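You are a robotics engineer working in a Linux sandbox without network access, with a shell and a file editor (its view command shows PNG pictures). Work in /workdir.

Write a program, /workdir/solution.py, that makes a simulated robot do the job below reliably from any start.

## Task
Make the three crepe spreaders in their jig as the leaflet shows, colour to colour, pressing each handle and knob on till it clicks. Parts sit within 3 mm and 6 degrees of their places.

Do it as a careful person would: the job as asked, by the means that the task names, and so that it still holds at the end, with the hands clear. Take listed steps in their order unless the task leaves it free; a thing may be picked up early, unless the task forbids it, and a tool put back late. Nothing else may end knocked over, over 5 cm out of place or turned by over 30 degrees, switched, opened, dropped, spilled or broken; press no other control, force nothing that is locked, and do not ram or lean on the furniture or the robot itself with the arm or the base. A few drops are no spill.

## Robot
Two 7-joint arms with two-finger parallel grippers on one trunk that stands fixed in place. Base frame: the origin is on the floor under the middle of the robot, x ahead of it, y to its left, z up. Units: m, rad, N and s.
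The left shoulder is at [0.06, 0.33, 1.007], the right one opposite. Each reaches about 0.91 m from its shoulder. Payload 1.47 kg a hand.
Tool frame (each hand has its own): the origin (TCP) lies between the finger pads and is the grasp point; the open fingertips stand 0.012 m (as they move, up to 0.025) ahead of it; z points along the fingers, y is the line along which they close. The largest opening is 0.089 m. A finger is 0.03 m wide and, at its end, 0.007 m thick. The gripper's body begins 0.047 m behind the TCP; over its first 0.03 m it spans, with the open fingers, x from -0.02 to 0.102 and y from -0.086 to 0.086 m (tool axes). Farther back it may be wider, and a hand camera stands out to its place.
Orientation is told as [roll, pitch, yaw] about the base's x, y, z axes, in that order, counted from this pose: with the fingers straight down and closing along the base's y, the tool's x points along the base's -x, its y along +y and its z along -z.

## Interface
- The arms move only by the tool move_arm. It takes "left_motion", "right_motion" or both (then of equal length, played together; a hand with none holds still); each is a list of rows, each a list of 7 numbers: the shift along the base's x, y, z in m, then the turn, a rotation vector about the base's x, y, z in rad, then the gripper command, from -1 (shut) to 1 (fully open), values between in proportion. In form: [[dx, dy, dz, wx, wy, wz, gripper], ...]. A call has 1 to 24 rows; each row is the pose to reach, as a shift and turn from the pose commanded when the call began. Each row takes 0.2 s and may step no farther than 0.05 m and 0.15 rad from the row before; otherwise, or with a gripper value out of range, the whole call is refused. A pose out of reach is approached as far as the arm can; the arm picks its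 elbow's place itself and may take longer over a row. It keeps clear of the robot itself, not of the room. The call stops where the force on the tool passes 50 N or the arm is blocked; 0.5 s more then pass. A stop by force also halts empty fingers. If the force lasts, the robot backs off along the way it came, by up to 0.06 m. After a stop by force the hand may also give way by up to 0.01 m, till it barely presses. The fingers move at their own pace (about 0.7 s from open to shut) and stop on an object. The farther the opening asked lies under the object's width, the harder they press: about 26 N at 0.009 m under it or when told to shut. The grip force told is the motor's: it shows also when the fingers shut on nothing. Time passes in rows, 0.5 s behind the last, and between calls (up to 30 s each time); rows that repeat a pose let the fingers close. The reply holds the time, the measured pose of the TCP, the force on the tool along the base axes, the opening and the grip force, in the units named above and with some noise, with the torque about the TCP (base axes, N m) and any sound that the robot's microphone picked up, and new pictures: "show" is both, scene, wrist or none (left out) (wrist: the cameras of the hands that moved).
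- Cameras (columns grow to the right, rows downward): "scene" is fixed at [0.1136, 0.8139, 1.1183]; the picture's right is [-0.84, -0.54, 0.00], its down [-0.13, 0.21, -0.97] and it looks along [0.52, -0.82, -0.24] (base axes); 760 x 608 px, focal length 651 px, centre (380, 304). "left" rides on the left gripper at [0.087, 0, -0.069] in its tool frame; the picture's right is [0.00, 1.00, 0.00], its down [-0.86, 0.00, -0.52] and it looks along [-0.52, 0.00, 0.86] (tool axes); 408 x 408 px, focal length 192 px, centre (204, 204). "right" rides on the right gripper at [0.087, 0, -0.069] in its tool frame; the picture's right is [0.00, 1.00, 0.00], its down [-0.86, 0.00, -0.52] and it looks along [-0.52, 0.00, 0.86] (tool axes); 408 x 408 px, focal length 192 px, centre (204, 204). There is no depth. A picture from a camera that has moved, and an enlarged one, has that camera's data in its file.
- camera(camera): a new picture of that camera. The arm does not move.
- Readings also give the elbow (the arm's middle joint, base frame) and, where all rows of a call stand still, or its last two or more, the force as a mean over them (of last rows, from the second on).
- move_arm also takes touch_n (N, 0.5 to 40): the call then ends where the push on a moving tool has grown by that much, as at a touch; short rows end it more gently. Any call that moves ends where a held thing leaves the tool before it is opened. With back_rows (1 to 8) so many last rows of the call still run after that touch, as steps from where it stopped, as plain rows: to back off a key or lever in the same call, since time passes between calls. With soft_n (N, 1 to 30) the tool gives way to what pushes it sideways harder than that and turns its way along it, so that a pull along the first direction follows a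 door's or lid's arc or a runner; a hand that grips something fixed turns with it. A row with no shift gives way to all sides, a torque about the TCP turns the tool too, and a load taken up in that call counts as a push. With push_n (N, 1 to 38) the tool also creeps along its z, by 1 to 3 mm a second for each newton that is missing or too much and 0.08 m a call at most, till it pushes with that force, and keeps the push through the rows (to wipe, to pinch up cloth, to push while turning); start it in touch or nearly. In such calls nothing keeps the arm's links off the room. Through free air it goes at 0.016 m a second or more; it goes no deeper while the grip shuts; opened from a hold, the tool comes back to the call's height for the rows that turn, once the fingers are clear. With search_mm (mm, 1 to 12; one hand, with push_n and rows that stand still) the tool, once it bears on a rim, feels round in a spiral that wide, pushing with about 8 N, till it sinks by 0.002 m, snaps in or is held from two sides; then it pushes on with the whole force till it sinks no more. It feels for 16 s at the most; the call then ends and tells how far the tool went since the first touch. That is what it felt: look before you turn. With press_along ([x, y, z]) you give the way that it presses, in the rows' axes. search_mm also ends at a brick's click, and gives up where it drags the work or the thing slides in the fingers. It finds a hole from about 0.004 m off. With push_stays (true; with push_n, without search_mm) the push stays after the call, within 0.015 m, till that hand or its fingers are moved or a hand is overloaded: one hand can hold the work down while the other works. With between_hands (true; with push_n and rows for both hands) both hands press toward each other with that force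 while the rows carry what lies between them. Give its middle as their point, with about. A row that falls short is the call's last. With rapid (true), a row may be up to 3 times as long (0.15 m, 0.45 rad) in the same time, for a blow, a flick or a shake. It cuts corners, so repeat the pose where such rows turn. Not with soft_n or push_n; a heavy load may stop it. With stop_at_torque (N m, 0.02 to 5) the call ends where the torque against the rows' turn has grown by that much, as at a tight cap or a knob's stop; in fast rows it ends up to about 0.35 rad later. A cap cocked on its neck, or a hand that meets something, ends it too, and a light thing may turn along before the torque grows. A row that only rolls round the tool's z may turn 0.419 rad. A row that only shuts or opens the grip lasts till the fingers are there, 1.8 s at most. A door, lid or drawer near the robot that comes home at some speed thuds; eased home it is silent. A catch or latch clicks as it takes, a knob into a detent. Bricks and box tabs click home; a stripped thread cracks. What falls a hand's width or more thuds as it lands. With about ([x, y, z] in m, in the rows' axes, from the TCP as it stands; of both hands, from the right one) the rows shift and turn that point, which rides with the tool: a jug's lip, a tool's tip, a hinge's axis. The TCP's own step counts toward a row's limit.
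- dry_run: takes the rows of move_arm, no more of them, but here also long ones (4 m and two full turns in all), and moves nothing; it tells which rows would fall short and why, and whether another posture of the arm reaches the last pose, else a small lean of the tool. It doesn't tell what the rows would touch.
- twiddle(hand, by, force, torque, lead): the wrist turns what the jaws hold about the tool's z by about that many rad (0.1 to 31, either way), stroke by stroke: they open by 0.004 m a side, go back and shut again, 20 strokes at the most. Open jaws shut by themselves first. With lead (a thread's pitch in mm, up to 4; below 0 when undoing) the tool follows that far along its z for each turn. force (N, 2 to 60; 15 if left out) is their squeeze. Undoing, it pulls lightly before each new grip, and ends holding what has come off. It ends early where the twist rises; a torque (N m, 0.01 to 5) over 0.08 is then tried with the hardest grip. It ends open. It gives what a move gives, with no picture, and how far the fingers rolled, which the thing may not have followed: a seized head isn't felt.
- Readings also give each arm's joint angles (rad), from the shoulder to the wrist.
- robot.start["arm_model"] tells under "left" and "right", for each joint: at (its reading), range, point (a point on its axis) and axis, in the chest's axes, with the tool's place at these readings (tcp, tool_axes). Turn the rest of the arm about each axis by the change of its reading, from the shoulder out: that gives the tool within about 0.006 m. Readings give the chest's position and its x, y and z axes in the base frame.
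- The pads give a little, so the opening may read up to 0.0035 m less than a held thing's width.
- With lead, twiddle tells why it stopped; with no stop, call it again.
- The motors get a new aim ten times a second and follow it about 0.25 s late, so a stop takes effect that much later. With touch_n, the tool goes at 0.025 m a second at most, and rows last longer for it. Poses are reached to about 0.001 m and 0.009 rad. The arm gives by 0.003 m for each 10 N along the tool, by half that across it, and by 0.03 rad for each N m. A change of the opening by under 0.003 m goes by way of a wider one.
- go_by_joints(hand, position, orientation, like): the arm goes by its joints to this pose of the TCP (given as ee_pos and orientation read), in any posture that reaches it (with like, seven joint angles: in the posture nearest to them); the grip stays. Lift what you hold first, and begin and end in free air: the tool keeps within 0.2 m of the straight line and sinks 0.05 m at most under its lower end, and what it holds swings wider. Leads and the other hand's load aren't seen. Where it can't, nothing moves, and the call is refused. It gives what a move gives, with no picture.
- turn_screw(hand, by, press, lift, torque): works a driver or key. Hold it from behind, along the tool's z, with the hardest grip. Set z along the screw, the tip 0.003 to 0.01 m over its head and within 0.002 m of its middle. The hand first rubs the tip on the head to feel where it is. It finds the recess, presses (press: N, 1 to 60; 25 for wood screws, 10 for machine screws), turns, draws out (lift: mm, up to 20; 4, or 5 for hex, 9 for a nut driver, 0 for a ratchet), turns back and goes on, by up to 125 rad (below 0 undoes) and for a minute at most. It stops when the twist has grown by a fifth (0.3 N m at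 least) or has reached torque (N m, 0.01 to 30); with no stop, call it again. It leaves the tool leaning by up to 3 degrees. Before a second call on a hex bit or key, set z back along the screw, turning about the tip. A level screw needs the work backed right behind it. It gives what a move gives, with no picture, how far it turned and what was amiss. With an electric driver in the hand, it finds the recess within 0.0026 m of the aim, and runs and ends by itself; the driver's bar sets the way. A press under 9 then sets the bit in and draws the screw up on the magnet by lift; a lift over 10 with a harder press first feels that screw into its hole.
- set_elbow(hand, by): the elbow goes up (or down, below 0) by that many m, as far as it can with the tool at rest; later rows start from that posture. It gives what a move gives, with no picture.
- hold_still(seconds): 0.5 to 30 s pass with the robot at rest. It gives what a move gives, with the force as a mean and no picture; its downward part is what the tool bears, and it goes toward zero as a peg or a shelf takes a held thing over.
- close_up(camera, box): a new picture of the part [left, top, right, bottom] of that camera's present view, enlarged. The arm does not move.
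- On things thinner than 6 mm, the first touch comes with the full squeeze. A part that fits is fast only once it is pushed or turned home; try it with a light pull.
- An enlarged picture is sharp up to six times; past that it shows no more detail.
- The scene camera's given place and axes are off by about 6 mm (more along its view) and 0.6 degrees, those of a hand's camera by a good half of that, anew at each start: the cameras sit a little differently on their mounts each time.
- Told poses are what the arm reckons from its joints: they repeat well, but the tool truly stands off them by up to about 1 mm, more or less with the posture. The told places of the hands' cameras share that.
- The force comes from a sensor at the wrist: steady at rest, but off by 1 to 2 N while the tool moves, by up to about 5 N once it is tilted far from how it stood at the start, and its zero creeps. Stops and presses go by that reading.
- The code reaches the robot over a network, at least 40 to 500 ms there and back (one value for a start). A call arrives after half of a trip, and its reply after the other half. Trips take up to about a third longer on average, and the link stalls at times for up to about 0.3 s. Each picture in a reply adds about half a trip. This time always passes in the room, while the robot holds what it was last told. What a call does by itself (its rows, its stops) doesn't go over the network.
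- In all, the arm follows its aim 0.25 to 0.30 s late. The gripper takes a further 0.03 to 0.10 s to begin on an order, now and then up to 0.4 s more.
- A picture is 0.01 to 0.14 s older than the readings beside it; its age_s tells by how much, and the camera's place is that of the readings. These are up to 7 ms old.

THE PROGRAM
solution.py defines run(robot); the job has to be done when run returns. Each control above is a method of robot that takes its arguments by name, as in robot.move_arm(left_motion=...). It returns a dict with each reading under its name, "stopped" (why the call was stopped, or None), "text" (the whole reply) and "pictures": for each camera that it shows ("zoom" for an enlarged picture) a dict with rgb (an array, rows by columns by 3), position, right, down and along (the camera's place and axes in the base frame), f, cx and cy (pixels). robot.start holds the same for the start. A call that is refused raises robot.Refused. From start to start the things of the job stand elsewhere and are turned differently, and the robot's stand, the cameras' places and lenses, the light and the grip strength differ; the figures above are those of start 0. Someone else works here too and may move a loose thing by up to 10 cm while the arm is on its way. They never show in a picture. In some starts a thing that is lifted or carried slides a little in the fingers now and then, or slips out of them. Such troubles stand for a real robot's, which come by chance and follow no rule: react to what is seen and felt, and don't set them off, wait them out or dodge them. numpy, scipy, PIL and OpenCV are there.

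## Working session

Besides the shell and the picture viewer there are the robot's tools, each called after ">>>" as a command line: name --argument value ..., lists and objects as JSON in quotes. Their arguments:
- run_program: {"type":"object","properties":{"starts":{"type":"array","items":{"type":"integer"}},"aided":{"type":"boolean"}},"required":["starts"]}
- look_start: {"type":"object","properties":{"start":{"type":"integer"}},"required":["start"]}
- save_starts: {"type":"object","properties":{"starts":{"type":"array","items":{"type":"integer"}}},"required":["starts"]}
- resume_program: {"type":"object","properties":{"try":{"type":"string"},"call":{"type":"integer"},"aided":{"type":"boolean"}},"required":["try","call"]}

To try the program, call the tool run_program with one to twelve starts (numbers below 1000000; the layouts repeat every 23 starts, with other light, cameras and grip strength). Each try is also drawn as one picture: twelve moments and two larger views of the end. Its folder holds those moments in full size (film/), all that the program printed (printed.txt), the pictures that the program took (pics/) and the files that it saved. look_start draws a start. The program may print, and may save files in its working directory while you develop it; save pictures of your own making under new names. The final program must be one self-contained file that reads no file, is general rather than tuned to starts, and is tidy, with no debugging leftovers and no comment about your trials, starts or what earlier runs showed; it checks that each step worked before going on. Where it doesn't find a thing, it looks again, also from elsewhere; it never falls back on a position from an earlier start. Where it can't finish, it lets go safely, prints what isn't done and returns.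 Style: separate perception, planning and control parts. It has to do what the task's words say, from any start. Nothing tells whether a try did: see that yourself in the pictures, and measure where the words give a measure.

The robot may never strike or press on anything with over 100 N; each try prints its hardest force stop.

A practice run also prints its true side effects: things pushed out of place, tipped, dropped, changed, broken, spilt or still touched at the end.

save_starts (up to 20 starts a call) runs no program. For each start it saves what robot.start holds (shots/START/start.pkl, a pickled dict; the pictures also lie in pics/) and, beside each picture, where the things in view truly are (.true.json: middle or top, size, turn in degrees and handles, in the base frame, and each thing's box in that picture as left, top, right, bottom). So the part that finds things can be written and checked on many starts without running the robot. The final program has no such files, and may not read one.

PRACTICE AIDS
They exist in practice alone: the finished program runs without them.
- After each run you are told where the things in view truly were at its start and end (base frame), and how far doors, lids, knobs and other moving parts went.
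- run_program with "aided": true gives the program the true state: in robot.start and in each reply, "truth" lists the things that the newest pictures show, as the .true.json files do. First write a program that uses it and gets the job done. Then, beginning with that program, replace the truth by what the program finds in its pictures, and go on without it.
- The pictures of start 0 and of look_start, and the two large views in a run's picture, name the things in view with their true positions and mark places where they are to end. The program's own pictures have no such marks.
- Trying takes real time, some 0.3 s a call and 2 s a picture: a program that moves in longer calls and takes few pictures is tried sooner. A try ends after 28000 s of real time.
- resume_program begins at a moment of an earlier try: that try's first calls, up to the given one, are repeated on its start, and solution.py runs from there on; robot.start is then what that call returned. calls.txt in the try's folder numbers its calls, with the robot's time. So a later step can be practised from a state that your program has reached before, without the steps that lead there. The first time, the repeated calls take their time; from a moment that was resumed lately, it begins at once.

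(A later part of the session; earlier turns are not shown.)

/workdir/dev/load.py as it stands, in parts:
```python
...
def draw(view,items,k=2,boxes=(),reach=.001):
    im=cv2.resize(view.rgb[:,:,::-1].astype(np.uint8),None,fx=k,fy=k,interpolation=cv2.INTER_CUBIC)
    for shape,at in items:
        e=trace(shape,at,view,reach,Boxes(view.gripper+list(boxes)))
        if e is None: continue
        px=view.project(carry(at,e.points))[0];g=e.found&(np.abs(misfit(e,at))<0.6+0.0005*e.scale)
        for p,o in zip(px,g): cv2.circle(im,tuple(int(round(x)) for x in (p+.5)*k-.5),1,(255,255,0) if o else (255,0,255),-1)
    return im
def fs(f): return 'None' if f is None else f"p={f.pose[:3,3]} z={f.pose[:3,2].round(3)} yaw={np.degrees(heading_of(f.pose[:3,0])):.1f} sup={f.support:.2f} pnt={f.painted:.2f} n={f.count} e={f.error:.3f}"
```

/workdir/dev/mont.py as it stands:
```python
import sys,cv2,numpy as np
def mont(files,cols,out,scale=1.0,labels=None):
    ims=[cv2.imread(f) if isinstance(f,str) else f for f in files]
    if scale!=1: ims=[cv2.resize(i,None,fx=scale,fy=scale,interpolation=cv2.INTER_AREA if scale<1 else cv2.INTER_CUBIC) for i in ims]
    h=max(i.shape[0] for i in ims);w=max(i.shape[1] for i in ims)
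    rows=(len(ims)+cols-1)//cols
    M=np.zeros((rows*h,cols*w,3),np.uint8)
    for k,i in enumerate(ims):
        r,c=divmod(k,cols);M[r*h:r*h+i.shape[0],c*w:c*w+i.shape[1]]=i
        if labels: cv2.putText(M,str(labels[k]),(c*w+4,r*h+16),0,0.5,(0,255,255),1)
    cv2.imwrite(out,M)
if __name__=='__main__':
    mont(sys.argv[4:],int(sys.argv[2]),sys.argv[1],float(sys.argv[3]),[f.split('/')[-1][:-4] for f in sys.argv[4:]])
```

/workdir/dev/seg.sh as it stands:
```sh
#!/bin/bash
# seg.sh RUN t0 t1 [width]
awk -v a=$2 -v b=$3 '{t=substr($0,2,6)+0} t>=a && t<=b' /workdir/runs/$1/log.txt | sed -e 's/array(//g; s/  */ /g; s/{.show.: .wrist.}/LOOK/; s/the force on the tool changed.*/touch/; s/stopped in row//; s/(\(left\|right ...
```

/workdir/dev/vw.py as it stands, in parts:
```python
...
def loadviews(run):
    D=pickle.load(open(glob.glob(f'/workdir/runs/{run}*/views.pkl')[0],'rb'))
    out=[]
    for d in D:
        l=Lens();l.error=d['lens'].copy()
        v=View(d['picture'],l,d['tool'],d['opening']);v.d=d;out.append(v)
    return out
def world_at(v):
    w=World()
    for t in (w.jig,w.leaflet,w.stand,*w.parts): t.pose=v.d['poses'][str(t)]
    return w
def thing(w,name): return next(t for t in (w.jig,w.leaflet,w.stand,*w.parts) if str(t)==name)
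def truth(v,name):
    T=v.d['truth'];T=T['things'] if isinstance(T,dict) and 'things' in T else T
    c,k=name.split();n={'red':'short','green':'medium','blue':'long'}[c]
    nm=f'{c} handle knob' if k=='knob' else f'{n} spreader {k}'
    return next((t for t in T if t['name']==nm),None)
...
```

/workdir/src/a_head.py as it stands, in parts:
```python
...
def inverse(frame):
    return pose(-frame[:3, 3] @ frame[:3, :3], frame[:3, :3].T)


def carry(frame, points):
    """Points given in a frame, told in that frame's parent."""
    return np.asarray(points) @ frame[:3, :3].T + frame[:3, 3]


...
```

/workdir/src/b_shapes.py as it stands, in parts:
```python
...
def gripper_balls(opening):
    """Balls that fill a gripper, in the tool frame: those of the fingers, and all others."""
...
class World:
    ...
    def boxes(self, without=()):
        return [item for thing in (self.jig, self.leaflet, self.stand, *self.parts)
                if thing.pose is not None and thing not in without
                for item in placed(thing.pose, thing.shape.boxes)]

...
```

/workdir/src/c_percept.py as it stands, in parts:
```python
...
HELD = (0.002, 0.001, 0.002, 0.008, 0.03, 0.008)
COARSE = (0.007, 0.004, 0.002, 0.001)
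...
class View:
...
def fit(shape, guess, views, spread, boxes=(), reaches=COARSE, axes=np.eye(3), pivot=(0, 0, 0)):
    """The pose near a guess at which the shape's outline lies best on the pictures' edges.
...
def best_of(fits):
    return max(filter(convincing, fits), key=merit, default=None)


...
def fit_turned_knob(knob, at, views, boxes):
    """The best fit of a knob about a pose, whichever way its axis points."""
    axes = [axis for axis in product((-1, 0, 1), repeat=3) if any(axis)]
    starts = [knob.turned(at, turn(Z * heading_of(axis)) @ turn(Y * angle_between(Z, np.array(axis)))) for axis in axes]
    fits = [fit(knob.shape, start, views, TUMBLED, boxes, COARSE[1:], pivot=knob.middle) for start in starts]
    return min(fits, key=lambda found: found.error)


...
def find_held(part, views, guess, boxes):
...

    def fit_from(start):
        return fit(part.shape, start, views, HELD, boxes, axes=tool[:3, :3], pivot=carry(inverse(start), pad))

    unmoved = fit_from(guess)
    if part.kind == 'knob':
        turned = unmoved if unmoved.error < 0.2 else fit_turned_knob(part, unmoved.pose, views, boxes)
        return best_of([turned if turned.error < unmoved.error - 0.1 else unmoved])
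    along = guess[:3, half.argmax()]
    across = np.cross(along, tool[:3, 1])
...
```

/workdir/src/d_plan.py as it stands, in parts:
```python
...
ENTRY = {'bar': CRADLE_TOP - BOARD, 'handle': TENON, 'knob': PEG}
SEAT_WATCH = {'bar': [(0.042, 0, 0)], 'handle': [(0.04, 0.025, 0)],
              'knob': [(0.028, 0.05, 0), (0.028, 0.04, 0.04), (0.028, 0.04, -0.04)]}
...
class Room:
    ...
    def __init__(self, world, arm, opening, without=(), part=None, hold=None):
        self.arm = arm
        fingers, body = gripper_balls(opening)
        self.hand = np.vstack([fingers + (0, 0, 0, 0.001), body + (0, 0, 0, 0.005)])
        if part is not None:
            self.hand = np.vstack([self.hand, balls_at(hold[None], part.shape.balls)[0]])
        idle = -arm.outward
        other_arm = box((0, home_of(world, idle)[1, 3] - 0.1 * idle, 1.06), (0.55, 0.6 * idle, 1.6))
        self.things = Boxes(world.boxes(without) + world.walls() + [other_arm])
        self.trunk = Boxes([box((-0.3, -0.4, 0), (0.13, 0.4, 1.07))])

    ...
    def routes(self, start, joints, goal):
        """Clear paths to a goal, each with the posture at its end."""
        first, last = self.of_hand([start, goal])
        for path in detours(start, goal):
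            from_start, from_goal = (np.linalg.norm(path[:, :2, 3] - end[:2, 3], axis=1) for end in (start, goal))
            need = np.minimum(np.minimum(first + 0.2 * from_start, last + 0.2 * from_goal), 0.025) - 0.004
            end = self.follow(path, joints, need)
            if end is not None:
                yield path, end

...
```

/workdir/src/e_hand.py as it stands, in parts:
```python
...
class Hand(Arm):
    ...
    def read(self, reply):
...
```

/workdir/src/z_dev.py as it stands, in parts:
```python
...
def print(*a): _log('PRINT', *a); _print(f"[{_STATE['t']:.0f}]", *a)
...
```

```bash
cd /workdir && dev/seg.sh 013_start43 235 330 230
```

```text
[ 237.4] #113 r 3 [0. 0. 0.] {'push_n': 9, 'search_mm': 3} p=[0.6384, -0.1598, 0.7798] w=0.022 F=[-0.4, 0.2, 1.0] STOP  3 : it sank and bears again, or is held from two sides; the commanded pose is now t
[ 237.4] LOWER -> True
[ 237.4] RELEASE
[ 238.6] #114 r 2 [0. 0. 0.] p=[0.6384, -0.1598, 0.7798] w=0.0416 F=[0.1, 0.0, 0.4] 
[ 240.5] #115 r 6 [ 0. 0. 65.] p=[0.6381, -0.1597, 0.845] w=0.0416 F=[-0.2, 0.4, -0.1] 
[ 241.3] #116 r 1 [0. 0. 0.] LOOK p=[0.6382, -0.1597, 0.8446] w=0.0416 F=[0.0, 0.0, 0.2] 
[ 241.3] is_seated blue bar v[27] True (0.0s)
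[ 241.3] FIT_PART red handle
[ 241.3] PICK red handle ('right', [0.01, 1.16]), [-0.0068, 0. , 0.0681]), 0.033, [-0.35, -0.29, -0.25, 2.68, -1.07, -0.58, 0.65])) (0.9s)
[ 245.1] #118 r 10 [ 0. 0. 215.4] p=[0.6381, -0.1598, 1.0601] w=0.0416 F=[-0.2, 0.3, 0.3] q=[ 0.32 0.47 -0.06 1.14 0.04 1.52 0.27] 
[ 248.2] #119 r J p=[0.5211, -0.4303, 1.0599] w=0.0416 F=[0.8, 2.5, -0.1] q=[-0.32 -0.29 -0.27 2.68 -1.06 -0.58 0.64] 
[ 251.1] #120 r 11 [ 0.5 0.6 -203.8] p=[0.5221, -0.4288, 0.8566] w=0.0328 F=[0.7, 2.4, 0.3] q=[-0.32 0.52 -0.12 2.74 -0.44 -1.28 0. ] 
[ 251.9] #121 r 1 [0. 0. 0.] LOOK p=[0.522, -0.4289, 0.8568] w=0.0328 F=[0.3, 2.6, 0.3] 
[ 251.9] find_again red handle v[28] p=[ 0.5884 -0.4306 0.7617] z=[-0.007 0.004 1. ] yaw=-0.9 sup=0.94 pnt=0.92 n=103 e=0.29 TRUE c=[0.588, -0.43, 0.821] tilt=0 err=[ 0. -0.3 -0.3] (0.0s)
[ 255.4] #122 r 14 [ 59.1 -1.3 -27. ] {'touch_n': 6} p=[0.5816, -0.4304, 0.8294] w=0.0328 F=[0.5, 2.4, -0.1] q=[-0.28 0.67 -0.07 2.52 -0.33 -1.22 0.03] 
[ 256.9] #123 r 2 [0. 0. 0.] p=[0.5815, -0.4307, 0.8293] w=0.0124 F=[0.4, 2.5, 0.0] 
[ 258.3] #124 r 4 [ 0. 0. 40.] p=[0.5812, -0.4303, 0.8693] w=0.0124 F=[0.6, 2.4, 0.4] 
[ 259.2] #125 r 1 [0. 0. 0.] LOOK p=[0.5814, -0.43, 0.8691] w=0.0124 F=[0.8, 2.3, 0.5] 
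[ 259.2] find_held red handle v[29] p=[ 0.587 -0.4309 0.8008] z=[ 0.009 -0. 1. ] yaw=-0.8 sup=0.92 pnt=0.90 n=90 e=0.23 TRUE c=[0.587, -0.43, 0.861] tilt=0 err=[ 0.5 -0.9 -1.2] (0.7s)
[ 259.2] INSERT
[ 259.2] BRING
[ 265.8] #127 r 24 [-51.4 441.5 10.6] p=[0.5296, 0.0117, 0.8794] w=0.0121 F=[0.5, 2.5, -0.2] q=[ 0.68 0.75 0.42 2.02 1.14 -1.22 -0.53] 
[ 267.8] #128 r 6 [79. -0.2 0.3] p=[0.6094, 0.0106, 0.8802] w=0.0121 F=[0.9, 2.3, 0.3] 
[ 268.6] #129 r 1 [0. 0. 0.] LOOK p=[0.6093, 0.0107, 0.8802] w=0.0121 F=[1.1, 2.4, 1.0] 
[ 268.6] find_held red handle v[30] None TRUE c=[0.591, 0.011, 0.834] tilt=16 (0.8s)
[ 268.6] PRINT red handle: it isn't seen in the fingers
[ 268.6] FREE_HANDS
[ 268.6] SET_DOWN
[ 272.7] #131 r 9 [-17.5 179.2 -20. ] p=[0.5916, 0.1904, 0.8606] w=0.0121 F=[-0.1, 2.0, -1.1] 
[ 274.5] #132 r 8 [ 21.8 12. -28.4] {'touch_n': 6} p=[0.6027, 0.1967, 0.8521] w=0.0121 F=[0.4, 2.5, -1.1] STOP  6 : touch
[ 275.9] #133 r 18 [ 0. 0. -34.9] {'touch_n': 4} p=[0.6031, 0.1968, 0.8516] w=0.0121 F=[0.4, 2.5, -0.2] q=[ 0.72 1.02 0.34 1.53 0.7 -0.76 -0.67] STOP  4 : touch
[ 275.9] RELEASE
[ 277.1] #134 r 2 [0. 0. 0.] p=[0.6031, 0.1968, 0.8516] w=0.0328 F=[0.4, 2.4, -0.8] 
[ 279.0] #135 r 6 [-51.7 -29.8 25.8] p=[0.5509, 0.1666, 0.8775] w=0.0328 F=[0.4, 2.2, -1.0] 
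[ 279.0] FIT_PART red handle
[ 279.0] FIND red handle
[ 282.0] #137 r 9 [ 0. 0. 182.5] p=[0.551, 0.1666, 1.06] w=0.0328 F=[0.4, 2.5, -1.2] 
[ 284.4] #138 r J p=[0.4798, 0.0748, 1.0602] w=0.0328 F=[0.4, 2.5, -1.5] q=[ 0.54 -0.02 0.22 2.46 -0.03 -0.45 0.03] 
[ 287.1] #139 r 10 [ 0. -0.1 -175.4] p=[0.48, 0.0748, 0.8844] w=0.0884 F=[0.6, 2.4, -1.2] q=[ 0.62 0.5 0.17 2.45 0.04 -0.95 -0.1 ] 
[ 288.0] #140 r 1 [0. 0. 0.] LOOK p=[0.48, 0.0747, 0.8847] w=0.0884 F=[0.4, 2.4, -1.4] 
[ 288.0] find_anyhow red handle v[31] p=[0.5702 0.1742 0.7637] z=[ 0.859 0.505 -0.085] yaw=139.7 sup=0.88 pnt=0.84 n=83 e=0.31 TRUE c=[0.629, 0.211, 0.746] tilt=90 err=[-8.2 -7.1 12.7] (1.2s)
[ 292.2] #142 r 9 [ 0. 0. 175.3] p=[0.48, 0.0746, 1.06] w=0.0884 F=[0.3, 2.3, -1.5] 
[ 294.8] #143 r J p=[0.5936, 0.1557, 1.0598] w=0.0884 F=[-0.3, 0.8, -0.1] q=[ 0.55 0.63 0.26 1.05 -0.02 1.1 -0.33] 
[ 297.4] #144 r 10 [ 0.2 -0.2 -178.6] p=[0.5937, 0.155, 0.8808] w=0.0884 F=[-0.2, 1.2, -0.6] q=[ 0.52 0.72 0.25 1.43 -0.03 0.64 -0.36] 
[ 298.3] #145 r 1 [0. 0. 0.] LOOK p=[0.594, 0.1551, 0.8813] w=0.0884 F=[-0.4, 0.7, -0.6] 
[ 298.3] find_anyhow red handle v[32] p=[0.5764 0.1822 0.7459] z=[ 0.871 0.491 -0.012] yaw=151.3 sup=0.99 pnt=0.99 n=136 e=0.11 TRUE c=[0.629, 0.211, 0.746] tilt=90 err=[-1.2 0.2 -0.8] (1.2s)
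[ 298.3] fit_sightings red handle ([0.6276, 0.2109, 0.7469]), [ 0.871, 0.491, -0.012])) TRUE c=[0.629, 0.211, 0.746] tilt=90
[ 298.3] PICK red handle ('left', [ 0.51, -0.01]), [-0.02 , 0. , 0.065]), 0.033, [ 0.27, 0.45, -0.09, 1.17, 0.01, 1.57, 0.71])) (0.3s)
[ 302.6] #147 r 9 [ 0. 0. 178.7] p=[0.5942, 0.155, 1.0604] w=0.0884 F=[-0.2, 1.0, -0.8] 
[ 305.7] #148 r J p=[0.4706, -0.4189, 1.0802] w=0.0884 F=[0.0, 0.9, 0.0] q=[-0.16 -0.51 -0.05 2.33 -0.02 0.92 0. ] 
[ 308.6] #149 l J p=[0.6332, 0.213, 1.0603] w=0.0416 F=[-0.2, 0.2, 0.0] q=[ 0.26 0.45 -0.06 1.17 -0. 1.57 0.71] 
[ 312.5] #150 l 12 [ 0.3 0.1 -228.5] p=[0.6337, 0.2129, 0.8318] w=0.0324 F=[0.0, 0.1, 0.1] q=[ 0.26 0.56 -0.06 1.66 0. 0.96 0.73] 
[ 313.3] #151 l 1 [0. 0. 0.] LOOK p=[0.6337, 0.213, 0.8318] w=0.0324 F=[-0.2, 0.1, 0.3] 
[ 313.3] find_again red handle v[33] p=[0.5764 0.1825 0.7474] z=[ 0.873 0.487 -0.012] yaw=132.2 sup=0.98 pnt=0.97 n=144 e=0.20 TRUE c=[0.629, 0.211, 0.746] tilt=90 err=[-1.1 0.3 0.7] (0.0s)
[ 316.9] #152 l 14 [ 0.2 0.4 -65.2] {'touch_n': 6} p=[0.6337, 0.2139, 0.7664] w=0.0324 F=[-0.1, 0.0, 0.3] q=[ 0.25 0.67 -0.05 1.68 0. 0.83 0.72] 
[ 318.3] #153 l 2 [0. 0. 0.] p=[0.6338, 0.2139, 0.7664] w=0.0128 F=[-0.1, 0.0, 0.1] 
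[ 319.7] #154 l 4 [ 0. 0. 40.] p=[0.634, 0.2139, 0.8063] w=0.0128 F=[0.1, 0.1, 0.1] 
[ 320.6] #155 l 1 [0. 0. 0.] LOOK p=[0.6341, 0.2139, 0.8061] w=0.0128 F=[-0.1, 0.1, 0.0] 
[ 320.6] find_held red handle v[34] p=[0.5758 0.1828 0.786 ] z=[ 0.874 0.486 -0.002] yaw=121.6 sup=0.96 pnt=0.96 n=130 e=0.17 TRUE c=[0.628, 0.212, 0.787] tilt=90 err=[-0.7 -0.5 -1.1] (0.7s)
[ 320.6] INSERT
[ 320.6] BRING
[ 327.5] #157 l 24 [ 3.4 -93.7 151.4] p=[0.6374, 0.1195, 0.9586] w=0.0128 F=[-0.3, 0.2, 0.2] q=[-0.81 0.48 1.28 2.24 0.61 -0.16 -1.17] 
```

```bash
cd /workdir && cat dev/sh.py dev/load.py dev/vw.py; python3 dev/sh.py 013_start41 1 49o 50o 52o 64o
```

```text
exec(open('/workdir/dev/vw.py').read())
# sh.py RUN out k i j k ...   (views with model overlay of the world at that time when index has suffix o)
V=loadviews(sys.argv[1]);k=float(sys.argv[2]);ims=[]
for a in sys.argv[3:]:
    v=V[int(a.rstrip('o'))];w=world_at(v)
    kk=k*408/v.rgb.shape[0]
    im=draw(v,[(t.shape,t.pose) for t in w.parts if t.pose is not None],kk) if a.endswith('o') else bgr(v,kk)
    cv2.putText(im,a,(5,20),0,.7,(0,255,255),2);ims.append(im)
n=max(1,int(1700//ims[0].shape[1]));S=ims[0].shape
ims=[cv2.resize(i,S[1::-1]) for i in ims]
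n=min(n,len(ims))
while len(ims)%n: ims.append(np.zeros_like(ims[0]))
cv2.imwrite('/tmp/sh.png',np.vstack([np.hstack(ims[i:i+n]) for i in range(0,len(ims),n)]))
import glob,pickle,json,sys,time
for _f in sorted(glob.glob('/workdir/src/[a-y]_*.py')): exec(compile(open(_f).read(),_f,'exec'))
sys.path.insert(0,'/workdir/dev')
from mont import mont
np.set_printoptions(precision=4,suppress=True,linewidth=200)
_s=pickle.load(open('/workdir/shots/0/start.pkl','rb'))
_R0=np.diag([-1.,1,-1])
def tool_of(r,side): return pose(r[side+'_ee_pos'],Rotation.from_euler('xyz',r[side+'_orientation']).as_matrix()@_R0)
def told(p): return pose(p['position'],turn(turn_vector(np.column_stack([p['right'],p['down'],p['along']]))))
_M=inverse(tool_of(_s,'left'))@told(_s['pictures']['left'])
def mkview(p,lens,w=0.0888): return View(p,lens,told(p)@inverse(_M),w)
def draw(view,items,k=2,boxes=(),reach=.001):
    im=cv2.resize(view.rgb[:,:,::-1].astype(np.uint8),None,fx=k,fy=k,interpolation=cv2.INTER_CUBIC)
    for shape,at in items:
        e=trace(shape,at,view,reach,Boxes(view.gripper+list(boxes)))
        if e is None: continue
        px=view.project(carry(at,e.points))[0];g=e.found&(np.abs(misfit(e,at))<0.6+0.0005*e.scale)
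        for p,o in zip(px,g): cv2.circle(im,tuple(int(round(x)) for x in (p+.5)*k-.5),1,(255,255,0) if o else (255,0,255),-1)
    return im
def fs(f): return 'None' if f is None else f"p={f.pose[:3,3]} z={f.pose[:3,2].round(3)} yaw={np.degrees(heading_of(f.pose[:3,0])):.1f} sup={f.support:.2f} pnt={f.painted:.2f} n={f.count} e={f.error:.3f}"
exec(open('/workdir/dev/load.py').read())
def loadviews(run):
    D=pickle.load(open(glob.glob(f'/workdir/runs/{run}*/views.pkl')[0],'rb'))
    out=[]
    for d in D:
        l=Lens();l.error=d['lens'].copy()
        v=View(d['picture'],l,d['tool'],d['opening']);v.d=d;out.append(v)
    return out
def world_at(v):
    w=World()
    for t in (w.jig,w.leaflet,w.stand,*w.parts): t.pose=v.d['poses'][str(t)]
    return w
def thing(w,name): return next(t for t in (w.jig,w.leaflet,w.stand,*w.parts) if str(t)==name)
def truth(v,name):
    T=v.d['truth'];T=T['things'] if isinstance(T,dict) and 'things' in T else T
    c,k=name.split();n={'red':'short','green':'medium','blue':'long'}[c]
    nm=f'{c} handle knob' if k=='knob' else f'{n} spreader {k}'
    return next((t for t in T if t['name']==nm),None)
def bgr(v,k=1): return cv2.resize(v.rgb[:,:,::-1].astype(np.uint8),None,fx=k,fy=k,interpolation=cv2.INTER_CUBIC)
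```

View /tmp/sh.png

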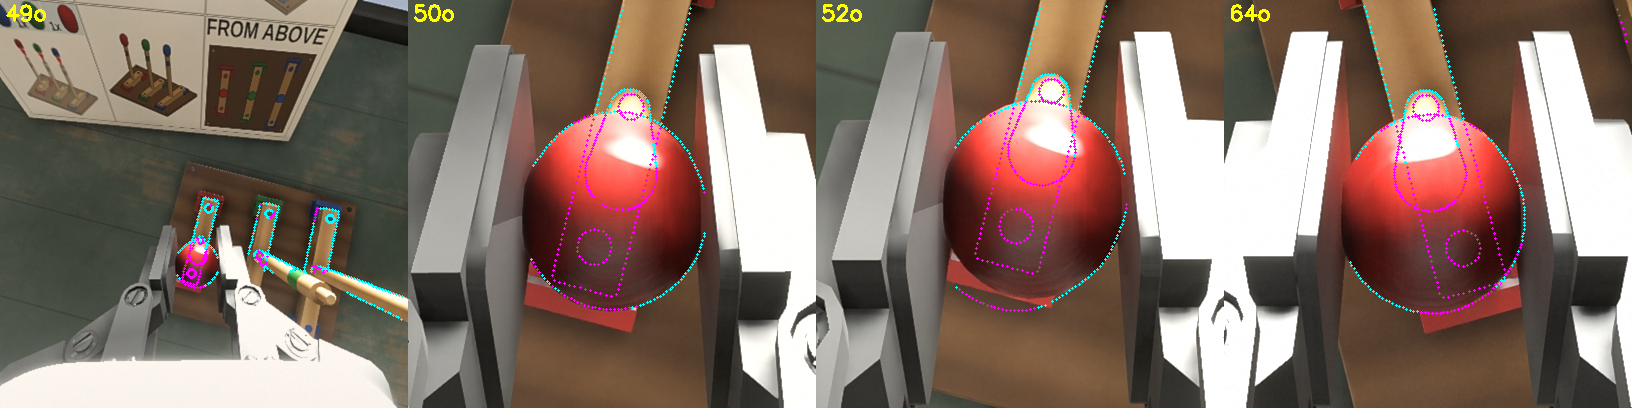

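```bash
cd /workdir && export OMP_NUM_THREADS=1 OPENBLAS_NUM_THREADS=1 && cat dev/held.py; cat > /tmp/t1.py <<'E'
exec(open('/workdir/dev/vw.py').read())
V=loadviews('013_start41')
ims=[]
for i in (50,52,64):
    v=V[i];w=world_at(v);k=thing(w,'red knob');g=v.tool@v.d['hold'];tool=v.tool;pad=carry(tool,.012*Z)
    for re in (COARSE,COARSE[1:],COARSE[2:],COARSE[3:]):
        f=fit(k.shape,g,[v],HELD,w.boxes([k]),re,axes=tool[:3,:3],pivot=carry(inverse(g),pad))
        print(i,re,fs(f),(carry(f.pose,k.middle)-truth(v,'red knob')['centre'])*1000)
    ims.append(draw(v,[(k.shape,f.pose)],544/v.rgb.shape[0]))
cv2.imwrite('/tmp/a.png',np.hstack(ims))
E
python3 /tmp/t1.py; python3 dev/sh.py 013_start43 1.6 29o 30o
```

```text
exec(open('/workdir/dev/vw.py').read())
for run in sys.argv[1:]:
    V=loadviews(run)
    for i,v in enumerate(V):
        if v.d['part']=='None' or v.focal>250: continue
        w=world_at(v);p=thing(w,v.d['part']);t=truth(v,v.d['part'])
        if t is None: continue
        g=v.tool@v.d['hold']
        f=find_held(p,[v],g,w.boxes([p]))
        e=lambda at:((carry(at,p.middle)-t['centre'])*1000).round(1)
        print(run,i,p,'guess',e(g),'fit',f and (e(f.pose),f.pose[:3,2].round(3),round(f.support,2),round(f.painted,2),f.count),'tilt',t['tilt'])
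50 (0.007, 0.004, 0.002, 0.001) p=[0.6409 0.1111 0.9093] z=[-0.058 -0.011  0.998] yaw=-0.3 sup=0.64 pnt=0.64 n=82 e=0.644 [-0.9454  0.9471  1.7383]
50 (0.004, 0.002, 0.001) p=[0.6404 0.1109 0.9065] z=[-0.025 -0.006  1.   ] yaw=-0.3 sup=0.69 pnt=0.69 n=88 e=0.452 [-0.9702  0.8312 -1.004 ]
50 (0.002, 0.001) p=[0.6403 0.1109 0.9061] z=[-0.013 -0.006  1.   ] yaw=-0.3 sup=0.69 pnt=0.69 n=92 e=0.426 [-0.9318  0.766  -1.403 ]
50 (0.001,) p=[0.6402 0.1108 0.9062] z=[-0.001 -0.005  1.   ] yaw=-0.3 sup=0.67 pnt=0.67 n=84 e=0.394 [-0.8496  0.7257 -1.2984]
52 (0.007, 0.004, 0.002, 0.001) p=[0.6464 0.108  0.942 ] z=[-0.553  0.216 -0.805] yaw=-46.1 sup=0.57 pnt=0.57 n=63 e=0.614 [-2.6009  1.1374 -1.6164]
52 (0.004, 0.002, 0.001) p=[0.6465 0.1079 0.9421] z=[-0.554  0.216 -0.804] yaw=-46.2 sup=0.56 pnt=0.56 n=61 e=0.601 [-2.5197  1.0729 -1.5981]
52 (0.002, 0.001) p=[0.6459 0.1083 0.9421] z=[-0.547  0.217 -0.808] yaw=-45.9 sup=0.71 pnt=0.70 n=79 e=0.589 [-2.994   1.4375 -1.6503]
52 (0.001,) p=[0.6461 0.1085 0.9428] z=[-0.564  0.214 -0.798] yaw=-46.6 sup=0.69 pnt=0.68 n=79 e=0.584 [-3.1018  1.6156 -0.7705]
64 (0.007, 0.004, 0.002, 0.001) p=[0.6409 0.1113 0.9063] z=[-0.015  0.005  1.   ] yaw=0.0 sup=0.65 pnt=0.65 n=84 e=0.471 [-0.3299  0.3349 -1.1598]
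64 (0.004, 0.002, 0.001) p=[0.6409 0.1113 0.9058] z=[-0.014  0.009  1.   ] yaw=0.0 sup=0.69 pnt=0.69 n=91 e=0.416 [-0.3144  0.4459 -1.6559]
64 (0.002, 0.001) p=[0.6409 0.1113 0.9057] z=[-0.016  0.009  1.   ] yaw=0.0 sup=0.69 pnt=0.68 n=90 e=0.432 [-0.3263  0.4572 -1.7669]
64 (0.001,) p=[0.6409 0.1113 0.9059] z=[-0.012  0.007  1.   ] yaw=0.0 sup=0.67 pnt=0.67 n=89 e=0.440 [-0.3033  0.4411 -1.6032]
```

View /tmp/sh.png

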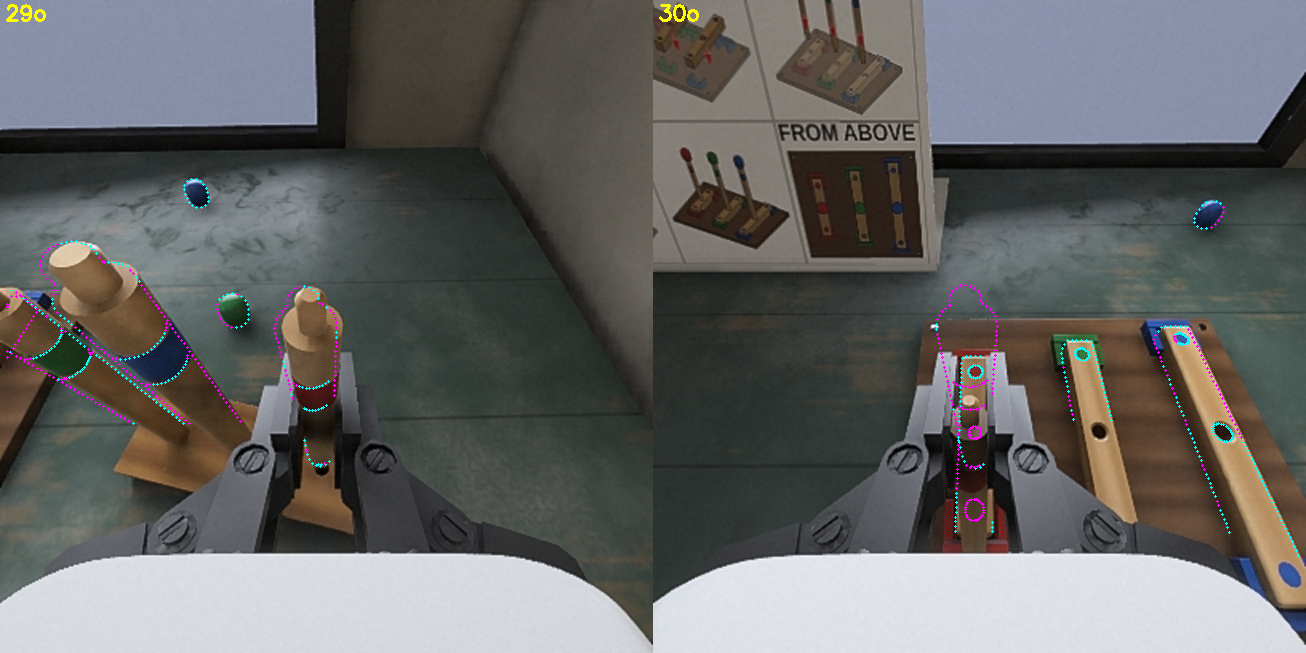

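View /tmp/a.png

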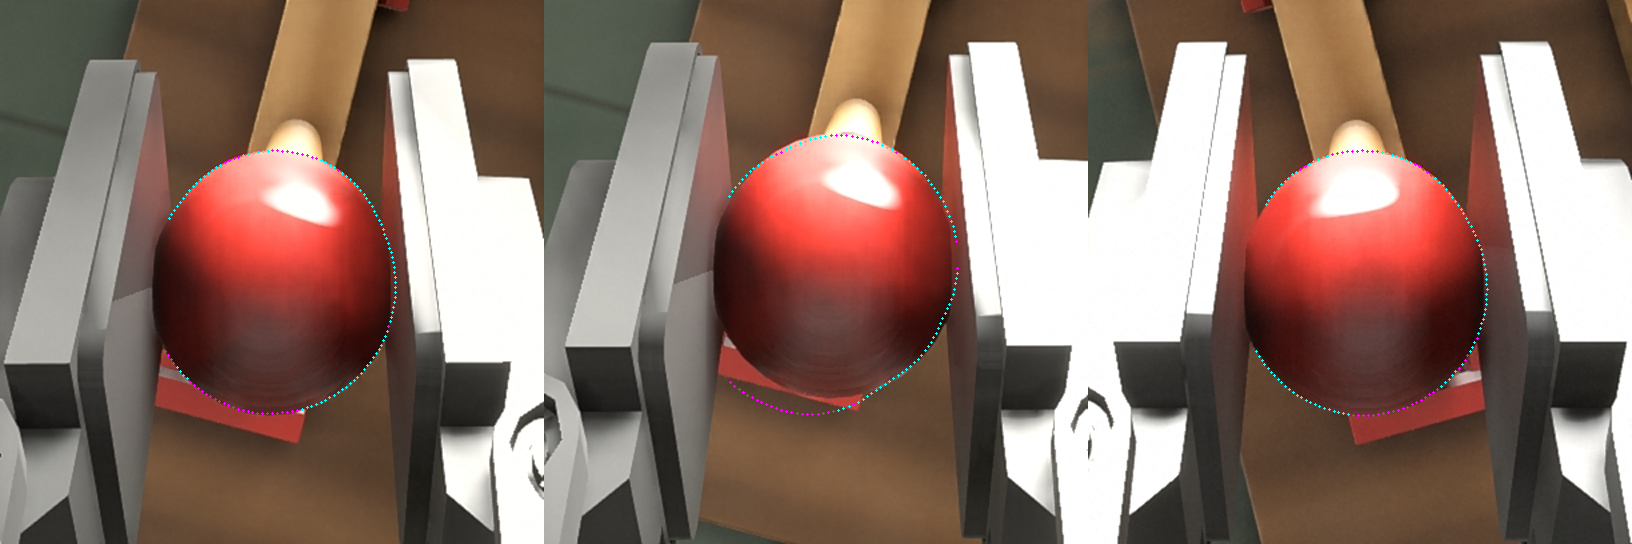

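```bash
cd /workdir && python3 - <<'E'
import re
p='src/c_percept.py';s=open(p).read()
s=s.replace('''    def fit_from(start):
        return fit(part.shape, start, views, HELD, boxes, axes=tool[:3, :3], pivot=carry(inverse(start), pad))

    unmoved = fit_from(guess)
    if part.kind == 'knob':
        turned = unmoved if unmoved.error < 0.2 else fit_turned_knob(part, unmoved.pose, views, boxes)
        return best_of([turned if turned.error < unmoved.error - 0.1 else unmoved])
''','''    def fit_from(start, reaches=COARSE):
        return fit(part.shape, start, views, HELD, boxes, reaches, tool[:3, :3], carry(inverse(start), pad))

    unmoved = min(fit_from(guess), fit_from(guess, COARSE[2:]), key=lambda found: found.error)
    if part.kind == 'knob':
        turned = unmoved if unmoved.error < 0.2 else fit_turned_knob(part, unmoved.pose, views, boxes)
        return best_of([turned if turned.error < min(unmoved.error - 0.1, 0.25) else unmoved])
''')
open(p,'w').write(s)
p='src/d_plan.py';s=open(p).read()
s=s.replace("'handle': [(0.04, 0.025, 0)]","'handle': [(0.052, 0.025, 0)]")
s=s.replace('''        self.arm = arm
        fingers, body = gripper_balls(opening)''','''        self.arm = arm
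        self.berth = 0.025 if part is None else 0.042
        fingers, body = gripper_balls(opening)''')
s=s.replace("last + 0.2 * from_goal), 0.025) - 0.004","last + 0.2 * from_goal), self.berth) - 0.004")
open(p,'w').write(s)
E
dev/seg.sh 013_start42 215 250 230; echo; dev/seg.sh 013_start42 470 530 230
```

```text
[ 217.7] #97 l 10 [ 0. 0. 211.6] p=[0.6374, 0.1101, 1.0596] w=0.0417 F=[-0.1, 0.5, 0.5] q=[ 0.42 0.15 0. 1.76 -0.27 0.8 0.57] 
[ 221.2] #98 l J p=[0.4881, 0.3052, 1.0598] w=0.0417 F=[-0.1, 0.2, 0.9] q=[-1.99 0.71 2.1 2.17 -0.18 1.11 -1. ] 
[ 224.0] #99 l 11 [ 0.4 0.1 -223.2] p=[0.4884, 0.3053, 0.837] w=0.0417 F=[-0.1, 0.1, 0.5] q=[-1.64 0.65 1.47 2.5 -0.29 0.5 -1.18] 
[ 224.8] #100 l 1 [0. 0. 0.] LOOK p=[0.4884, 0.3053, 0.8371] w=0.0417 F=[-0.2, 0.2, 0.7] 
[ 224.8] find_again green bar v[22] p=[0.4904 0.3017 0.7602] z=[-0.001 0.004 1. ] yaw=110.5 sup=0.99 pnt=0.99 n=196 e=0.38 TRUE c=[0.49, 0.302, 0.75] tilt=0 err=[ 0.4 -0.3 0.2] (0.0s)
[ 228.2] #101 l 14 [ 1. -0.9 -65.7] {'touch_n': 6} p=[0.4898, 0.3045, 0.771] w=0.0417 F=[0.1, 0.4, 0.4] q=[-1.38 0.69 1.15 2.5 -0.37 0.33 -1.2 ] 
[ 229.6] #102 l 2 [0. 0. 0.] p=[0.4896, 0.304, 0.7712] w=0.0 F=[0.0, 0.2, 0.5] 
[ 229.6] RELEASE
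[ 231.0] #103 l 2 [0. 0. 0.] p=[0.4896, 0.304, 0.7712] w=0.042 F=[0.0, 0.2, 0.5] 
[ 232.8] #104 l 6 [ 0. 0. 65.] p=[0.4896, 0.3041, 0.8364] w=0.042 F=[-0.1, 0.2, 0.4] 
[ 232.8] PRINT green bar: the fingers missed it
[ 232.8] FREE_HANDS
[ 232.8] FIT_PART green bar
[ 232.8] FIND green bar
[ 235.8] #106 l 10 [ 0. 0. 223.6] p=[0.4893, 0.3042, 1.0597] w=0.042 F=[0.0, 0.2, 0.7] q=[-2. 0.7 2.1 2.17 -0.17 1.11 -1.01] 
[ 239.0] #107 l J p=[0.4863, 0.3017, 1.0599] w=0.042 F=[0.1, -0.2, 0.1] q=[ 0.04 -0.3 0.02 2.12 0. 1.17 -0. ] 
[ 240.6] #108 l 5 [ -0.4 0.3 -74.7] p=[0.4854, 0.3018, 0.9851] w=0.0888 F=[0.1, 0.1, 0.4] 
[ 241.4] #109 l 1 [0. 0. 0.] LOOK p=[0.4855, 0.3018, 0.9853] w=0.0888 F=[0.1, 0.3, 0.3] 
[ 241.4] find_anyhow green bar v[23] p=[0.5612 0.304 0.7605] z=[0.079 0.079 0.994] yaw=110.6 sup=0.82 pnt=0.69 n=125 e=0.37 TRUE c=[0.561, 0.302, 0.75] tilt=0 err=[-0.6 1.3 0.5] (0.6s)
[ 243.8] #111 l 4 [ 0. 0. 74.7] p=[0.4853, 0.3018, 1.0608] w=0.0888 F=[0.2, 0.2, 0.3] 
[ 245.8] #112 l J p=[0.5467, 0.3227, 1.0608] w=0.0888 F=[0.0, 0.2, 0.8] q=[-0.04 -0.05 -0. 1.85 0.13 1.26 -1.03] 
[ 248.4] #113 l 10 [ 0.1 -0.3 -177.8] p=[0.5467, 0.3216, 0.8825] w=0.0888 F=[0.0, 0.4, 0.4] q=[-0.03 0.11 0. 2.19 0.18 0.76 -1.1 ] 
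[ 249.1] #114 l 1 [0. 0. 0.] LOOK p=[0.5467, 0.3217, 0.8827] w=0.0888 F=[0.2, 0.4, 0.4] 
[ 249.1] find_anyhow green bar v[24] p=[0.5609 0.3033 0.7617] z=[0.02 0.049 0.999] yaw=-69.2 sup=0.96 pnt=0.99 n=172 e=0.36 TRUE c=[0.561, 0.302, 0.75] tilt=0 err=[-0.3 0.8 1.7] (0.2s)
[ 249.1] fit_sightings green bar ([0.5604, 0.3029, 0.7512]), [0.061, 0.059, 0.996])) TRUE c=[0.561, 0.302, 0.75] tilt=0
[ 249.1] PICK green bar ('left', [1.93, 0.47]), [-0.0029, 0. , 0.0112]), 0.042, [ 0.57, 0.38, -0.45, 1.34, -0.22, 1.75, 2.03])) (0.2s)

[ 471.3] #226 r 13 [ 0. 0. -64.7] {'touch_n': 6} p=[0.5843, -0.2057, 0.7693] w=0.0459 F=[-0.6, -0.4, 0.2] q=[ 0.22 0.62 -0.02 2.48 -0.06 -0.81 0.02] 
[ 472.7] #227 r 2 [0. 0. 0.] p=[0.5843, -0.2058, 0.7694] w=0.0255 F=[-0.9, -0.5, 0.3] 
[ 474.1] #228 r 4 [ 0. 0. 40.] p=[0.584, -0.2059, 0.8086] w=0.0255 F=[-0.8, -0.5, 0.1] 
[ 474.9] #229 r 1 [0. 0. 0.] LOOK p=[0.5843, -0.2058, 0.8087] w=0.0255 F=[-0.6, -0.5, 0.0] 
[ 474.9] fit_turned_knob red knob v[54] p=[ 0.5875 -0.2051 0.7797] z=[0.068 0.048 0.996] yaw=1.1 sup=1.00 pnt=1.00 n=126 e=0.15 TRUE c=[0.589, -0.205, 0.794] tilt=0 err=[-0.5 0.6 0.1] (0.6s)
[ 474.9] find_held red knob v[54] p=[ 0.5888 -0.2043 0.7786] z=[0.001 0. 1. ] yaw=-0.0 sup=0.99 pnt=0.99 n=124 e=0.23 TRUE c=[0.589, -0.205, 0.794] tilt=0 err=[-0.1 0.7 -0.9] (0.6s)
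[ 474.9] INSERT
[ 474.9] BRING
[ 480.4] #232 r 24 [-144.3 265.7 117.6] p=[0.4397, 0.0601, 0.8094] w=0.0 F=[-0.7, -0.5, 0.5] q=[ 1. 0.61 0.19 2.21 1.21 -0.78 -0.47] STOP  20 : the held thing left the tool; the commanded pose is now the measured one
[ 480.4] PRINT red knob: it slipped out
[ 480.4] FREE_HANDS
[ 480.4] RELEASE
[ 481.8] #233 r 2 [0. 0. 0.] p=[0.44, 0.0589, 0.8091] w=0.0465 F=[-0.7, -0.6, 0.2] 
[ 483.6] #234 r 6 [ 0. 0. 65.] p=[0.4395, 0.0593, 0.8743] w=0.0465 F=[-0.7, -0.5, 0.1] 
[ 483.6] FIT_PART red knob
[ 483.6] FIND red knob
[ 486.5] #236 r 9 [ 0. 0. 185.7] p=[0.4399, 0.0597, 1.0597] w=0.0465 F=[-1.0, -0.4, 0.3] 
[ 489.6] #237 r J p=[0.4204, 0.0205, 1.0602] w=0.0465 F=[-0.7, -0.4, 0.4] q=[ 0.56 -0.22 0.19 2.14 0.08 0.82 -0.08] 
[ 491.4] #238 r 6 [-15.5 0.9 -82.6] p=[0.4046, 0.0219, 0.9773] w=0.0885 F=[-0.8, -0.7, 0.2] 
[ 492.2] #239 r 1 [0. 0. 0.] LOOK p=[0.4045, 0.0219, 0.9772] w=0.0885 F=[-1.0, -0.6, 0.2] 
[ 492.2] find_anyhow red knob v[55] p=[ 0.4947 -0.0043 0.7545] z=[0.19 0.198 0.962] yaw=-2.3 sup=0.94 pnt=0.93 n=17 e=0.34 TRUE c=[0.5, -0.006, 0.753] tilt=92 err=[-2.5 4.6 15.5] (0.1s)
[ 492.2] fit_turned_knob red knob v[56] p=[0.512 0.0022 0.7549] z=[-0.9 -0.433 -0.037] yaw=-48.1 sup=1.00 pnt=1.00 n=118 e=0.12 TRUE c=[0.5, -0.006, 0.753] tilt=92 err=[-1.1 1.9 1.3] (0.6s)
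[ 495.1] #242 r 5 [15.5 0. 82.8] p=[0.4203, 0.0223, 1.0601] w=0.0885 F=[-0.8, -0.7, 0.3] 
[ 496.9] #243 r J p=[0.4979, -0.0274, 1.0605] w=0.0885 F=[-0.9, -0.9, 0.0] q=[ 0.32 0.11 0.25 1.67 0.1 1.28 -1. ] 
[ 499.3] #244 r 9 [ 0.3 -0.1 -173.7] p=[0.4982, -0.028, 0.8859] w=0.0885 F=[-0.7, -0.6, 0.3] 
[ 500.1] #245 r 1 [0. 0. 0.] LOOK p=[0.4983, -0.028, 0.8864] w=0.0885 F=[-0.6, -0.7, 0.3] 
[ 500.1] find_anyhow red knob v[57] p=[ 0.4954 -0.0043 0.754 ] z=[0.232 0.201 0.952] yaw=-2.6 sup=0.92 pnt=0.91 n=24 e=0.43 TRUE c=[0.5, -0.006, 0.753] tilt=92 err=[-1.2 4.6 14.8] (0.1s)
[ 500.1] fit_turned_knob red knob v[58] p=[0.5121 0.0013 0.7534] z=[-0.901 -0.434 -0.027] yaw=107.5 sup=0.99 pnt=0.99 n=158 e=0.13 TRUE c=[0.5, -0.006, 0.753] tilt=92 err=[-1. 1. 0.] (0.8s)
[ 500.1] fit_turned_knob red knob v[56, 58] p=[0.5121 0.0017 0.7536] z=[-0.901 -0.434 -0.003] yaw=113.3 sup=1.00 pnt=1.00 n=277 e=0.24 TRUE c=[0.5, -0.006, 0.753] tilt=92 err=[-1. 1.4 0.5] (1.1s)
[ 500.1] fit_sightings red knob ([ 0.499 , -0.0046, 0.7535]), [-0.901, -0.434, -0.003])) TRUE c=[0.5, -0.006, 0.753] tilt=92
[ 500.1] PICK red knob ('left', [-2.69, -0.18]), [-0.0174, -0.0046, 0.0176]), 0.046, [ 0.24, 0.04, 0.45, 1.8 , -0.12, 1.07, -1.94])) (0.4s)
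[ 504.9] #248 r 8 [ 0. 0. 173.6] p=[0.4984, -0.0282, 1.0598] w=0.0885 F=[-0.8, -0.6, 0.1] 
[ 507.6] #249 r J p=[0.4706, -0.407, 1.0804] w=0.0885 F=[-0.8, -0.7, 0.1] q=[-0.14 -0.52 -0.03 2.34 -0.03 0.92 0.04] 
[ 511.3] #250 l J p=[0.4946, -0.0028, 1.06] w=0.0327 F=[0.0, 0.3, -0.1] q=[ 0.28 0.04 0.42 1.8 -0.12 1.07 -1.94] 
[ 514.1] #251 l 11 [ 0.2 -0.3 -223.8] p=[0.495, -0.0031, 0.8357] w=0.0456 F=[0.0, 0.4, -0.2] q=[ 0.33 0.32 0.34 2.13 -0.38 0.49 -1.71] 
[ 514.9] #252 l 1 [0. 0. 0.] LOOK p=[0.495, -0.003, 0.836] w=0.0456 F=[0.1, 0.3, -0.3] 
[ 514.9] find_again red knob v[59] p=[ 0.5128 -0.0004 0.7535] z=[-0.911 -0.413 -0.003] yaw=111.9 sup=1.00 pnt=0.99 n=38 e=0.22 TRUE c=[0.5, -0.006, 0.753] tilt=92 err=[-0.4 -0.4 0.5] (0.0s)
[ 518.2] #253 l 13 [ 0.4 -1.7 -64.9] {'touch_n': 6} p=[0.4949, -0.0043, 0.7713] w=0.0456 F=[0.2, 0.1, -0.2] q=[ 0.38 0.47 0.26 2.13 -0.52 0.35 -1.63] 
[ 519.5] #254 l 2 [0. 0. 0.] p=[0.4949, -0.0041, 0.7713] w=0.0261 F=[0.2, 0.3, 0.0] 
[ 521.1] #255 l 4 [ 0. 0. 40.] p=[0.4953, -0.0046, 0.8118] w=0.0261 F=[0.1, 0.3, -0.5] 
[ 521.9] #256 l 1 [0. 0. 0.] LOOK p=[0.4953, -0.0044, 0.8115] w=0.0261 F=[0.2, 0.1, -0.4] 
[ 521.9] fit_turned_knob red knob v[61] p=[ 0.5129 -0.0006 0.7925] z=[-0.904 -0.425 0.047] yaw=130.4 sup=0.83 pnt=0.83 n=112 e=0.35 TRUE c=[0.5, -0.006, 0.793] tilt=92 err=[-0.2 -0.8 0.2] (0.5s)
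[ 521.9] find_held red knob v[61] p=[ 0.5142 -0.0004 0.7923] z=[-0.908 -0.418 -0.007] yaw=109.6 sup=0.84 pnt=0.84 n=114 e=0.35 TRUE c=[0.5, -0.006, 0.793] tilt=92 err=[ 1. -0.4 -0.8] (0.5s)
[ 521.9] INSERT
[ 521.9] BRING
[ 528.2] #259 l 24 [ 31. 165. 126.9] p=[0.5263, 0.1603, 0.938] w=0.0261 F=[-0.1, 0.6, 0.0] q=[-0.39 0.35 0.31 2.05 1.13 1.39 -2.4 ] 
```

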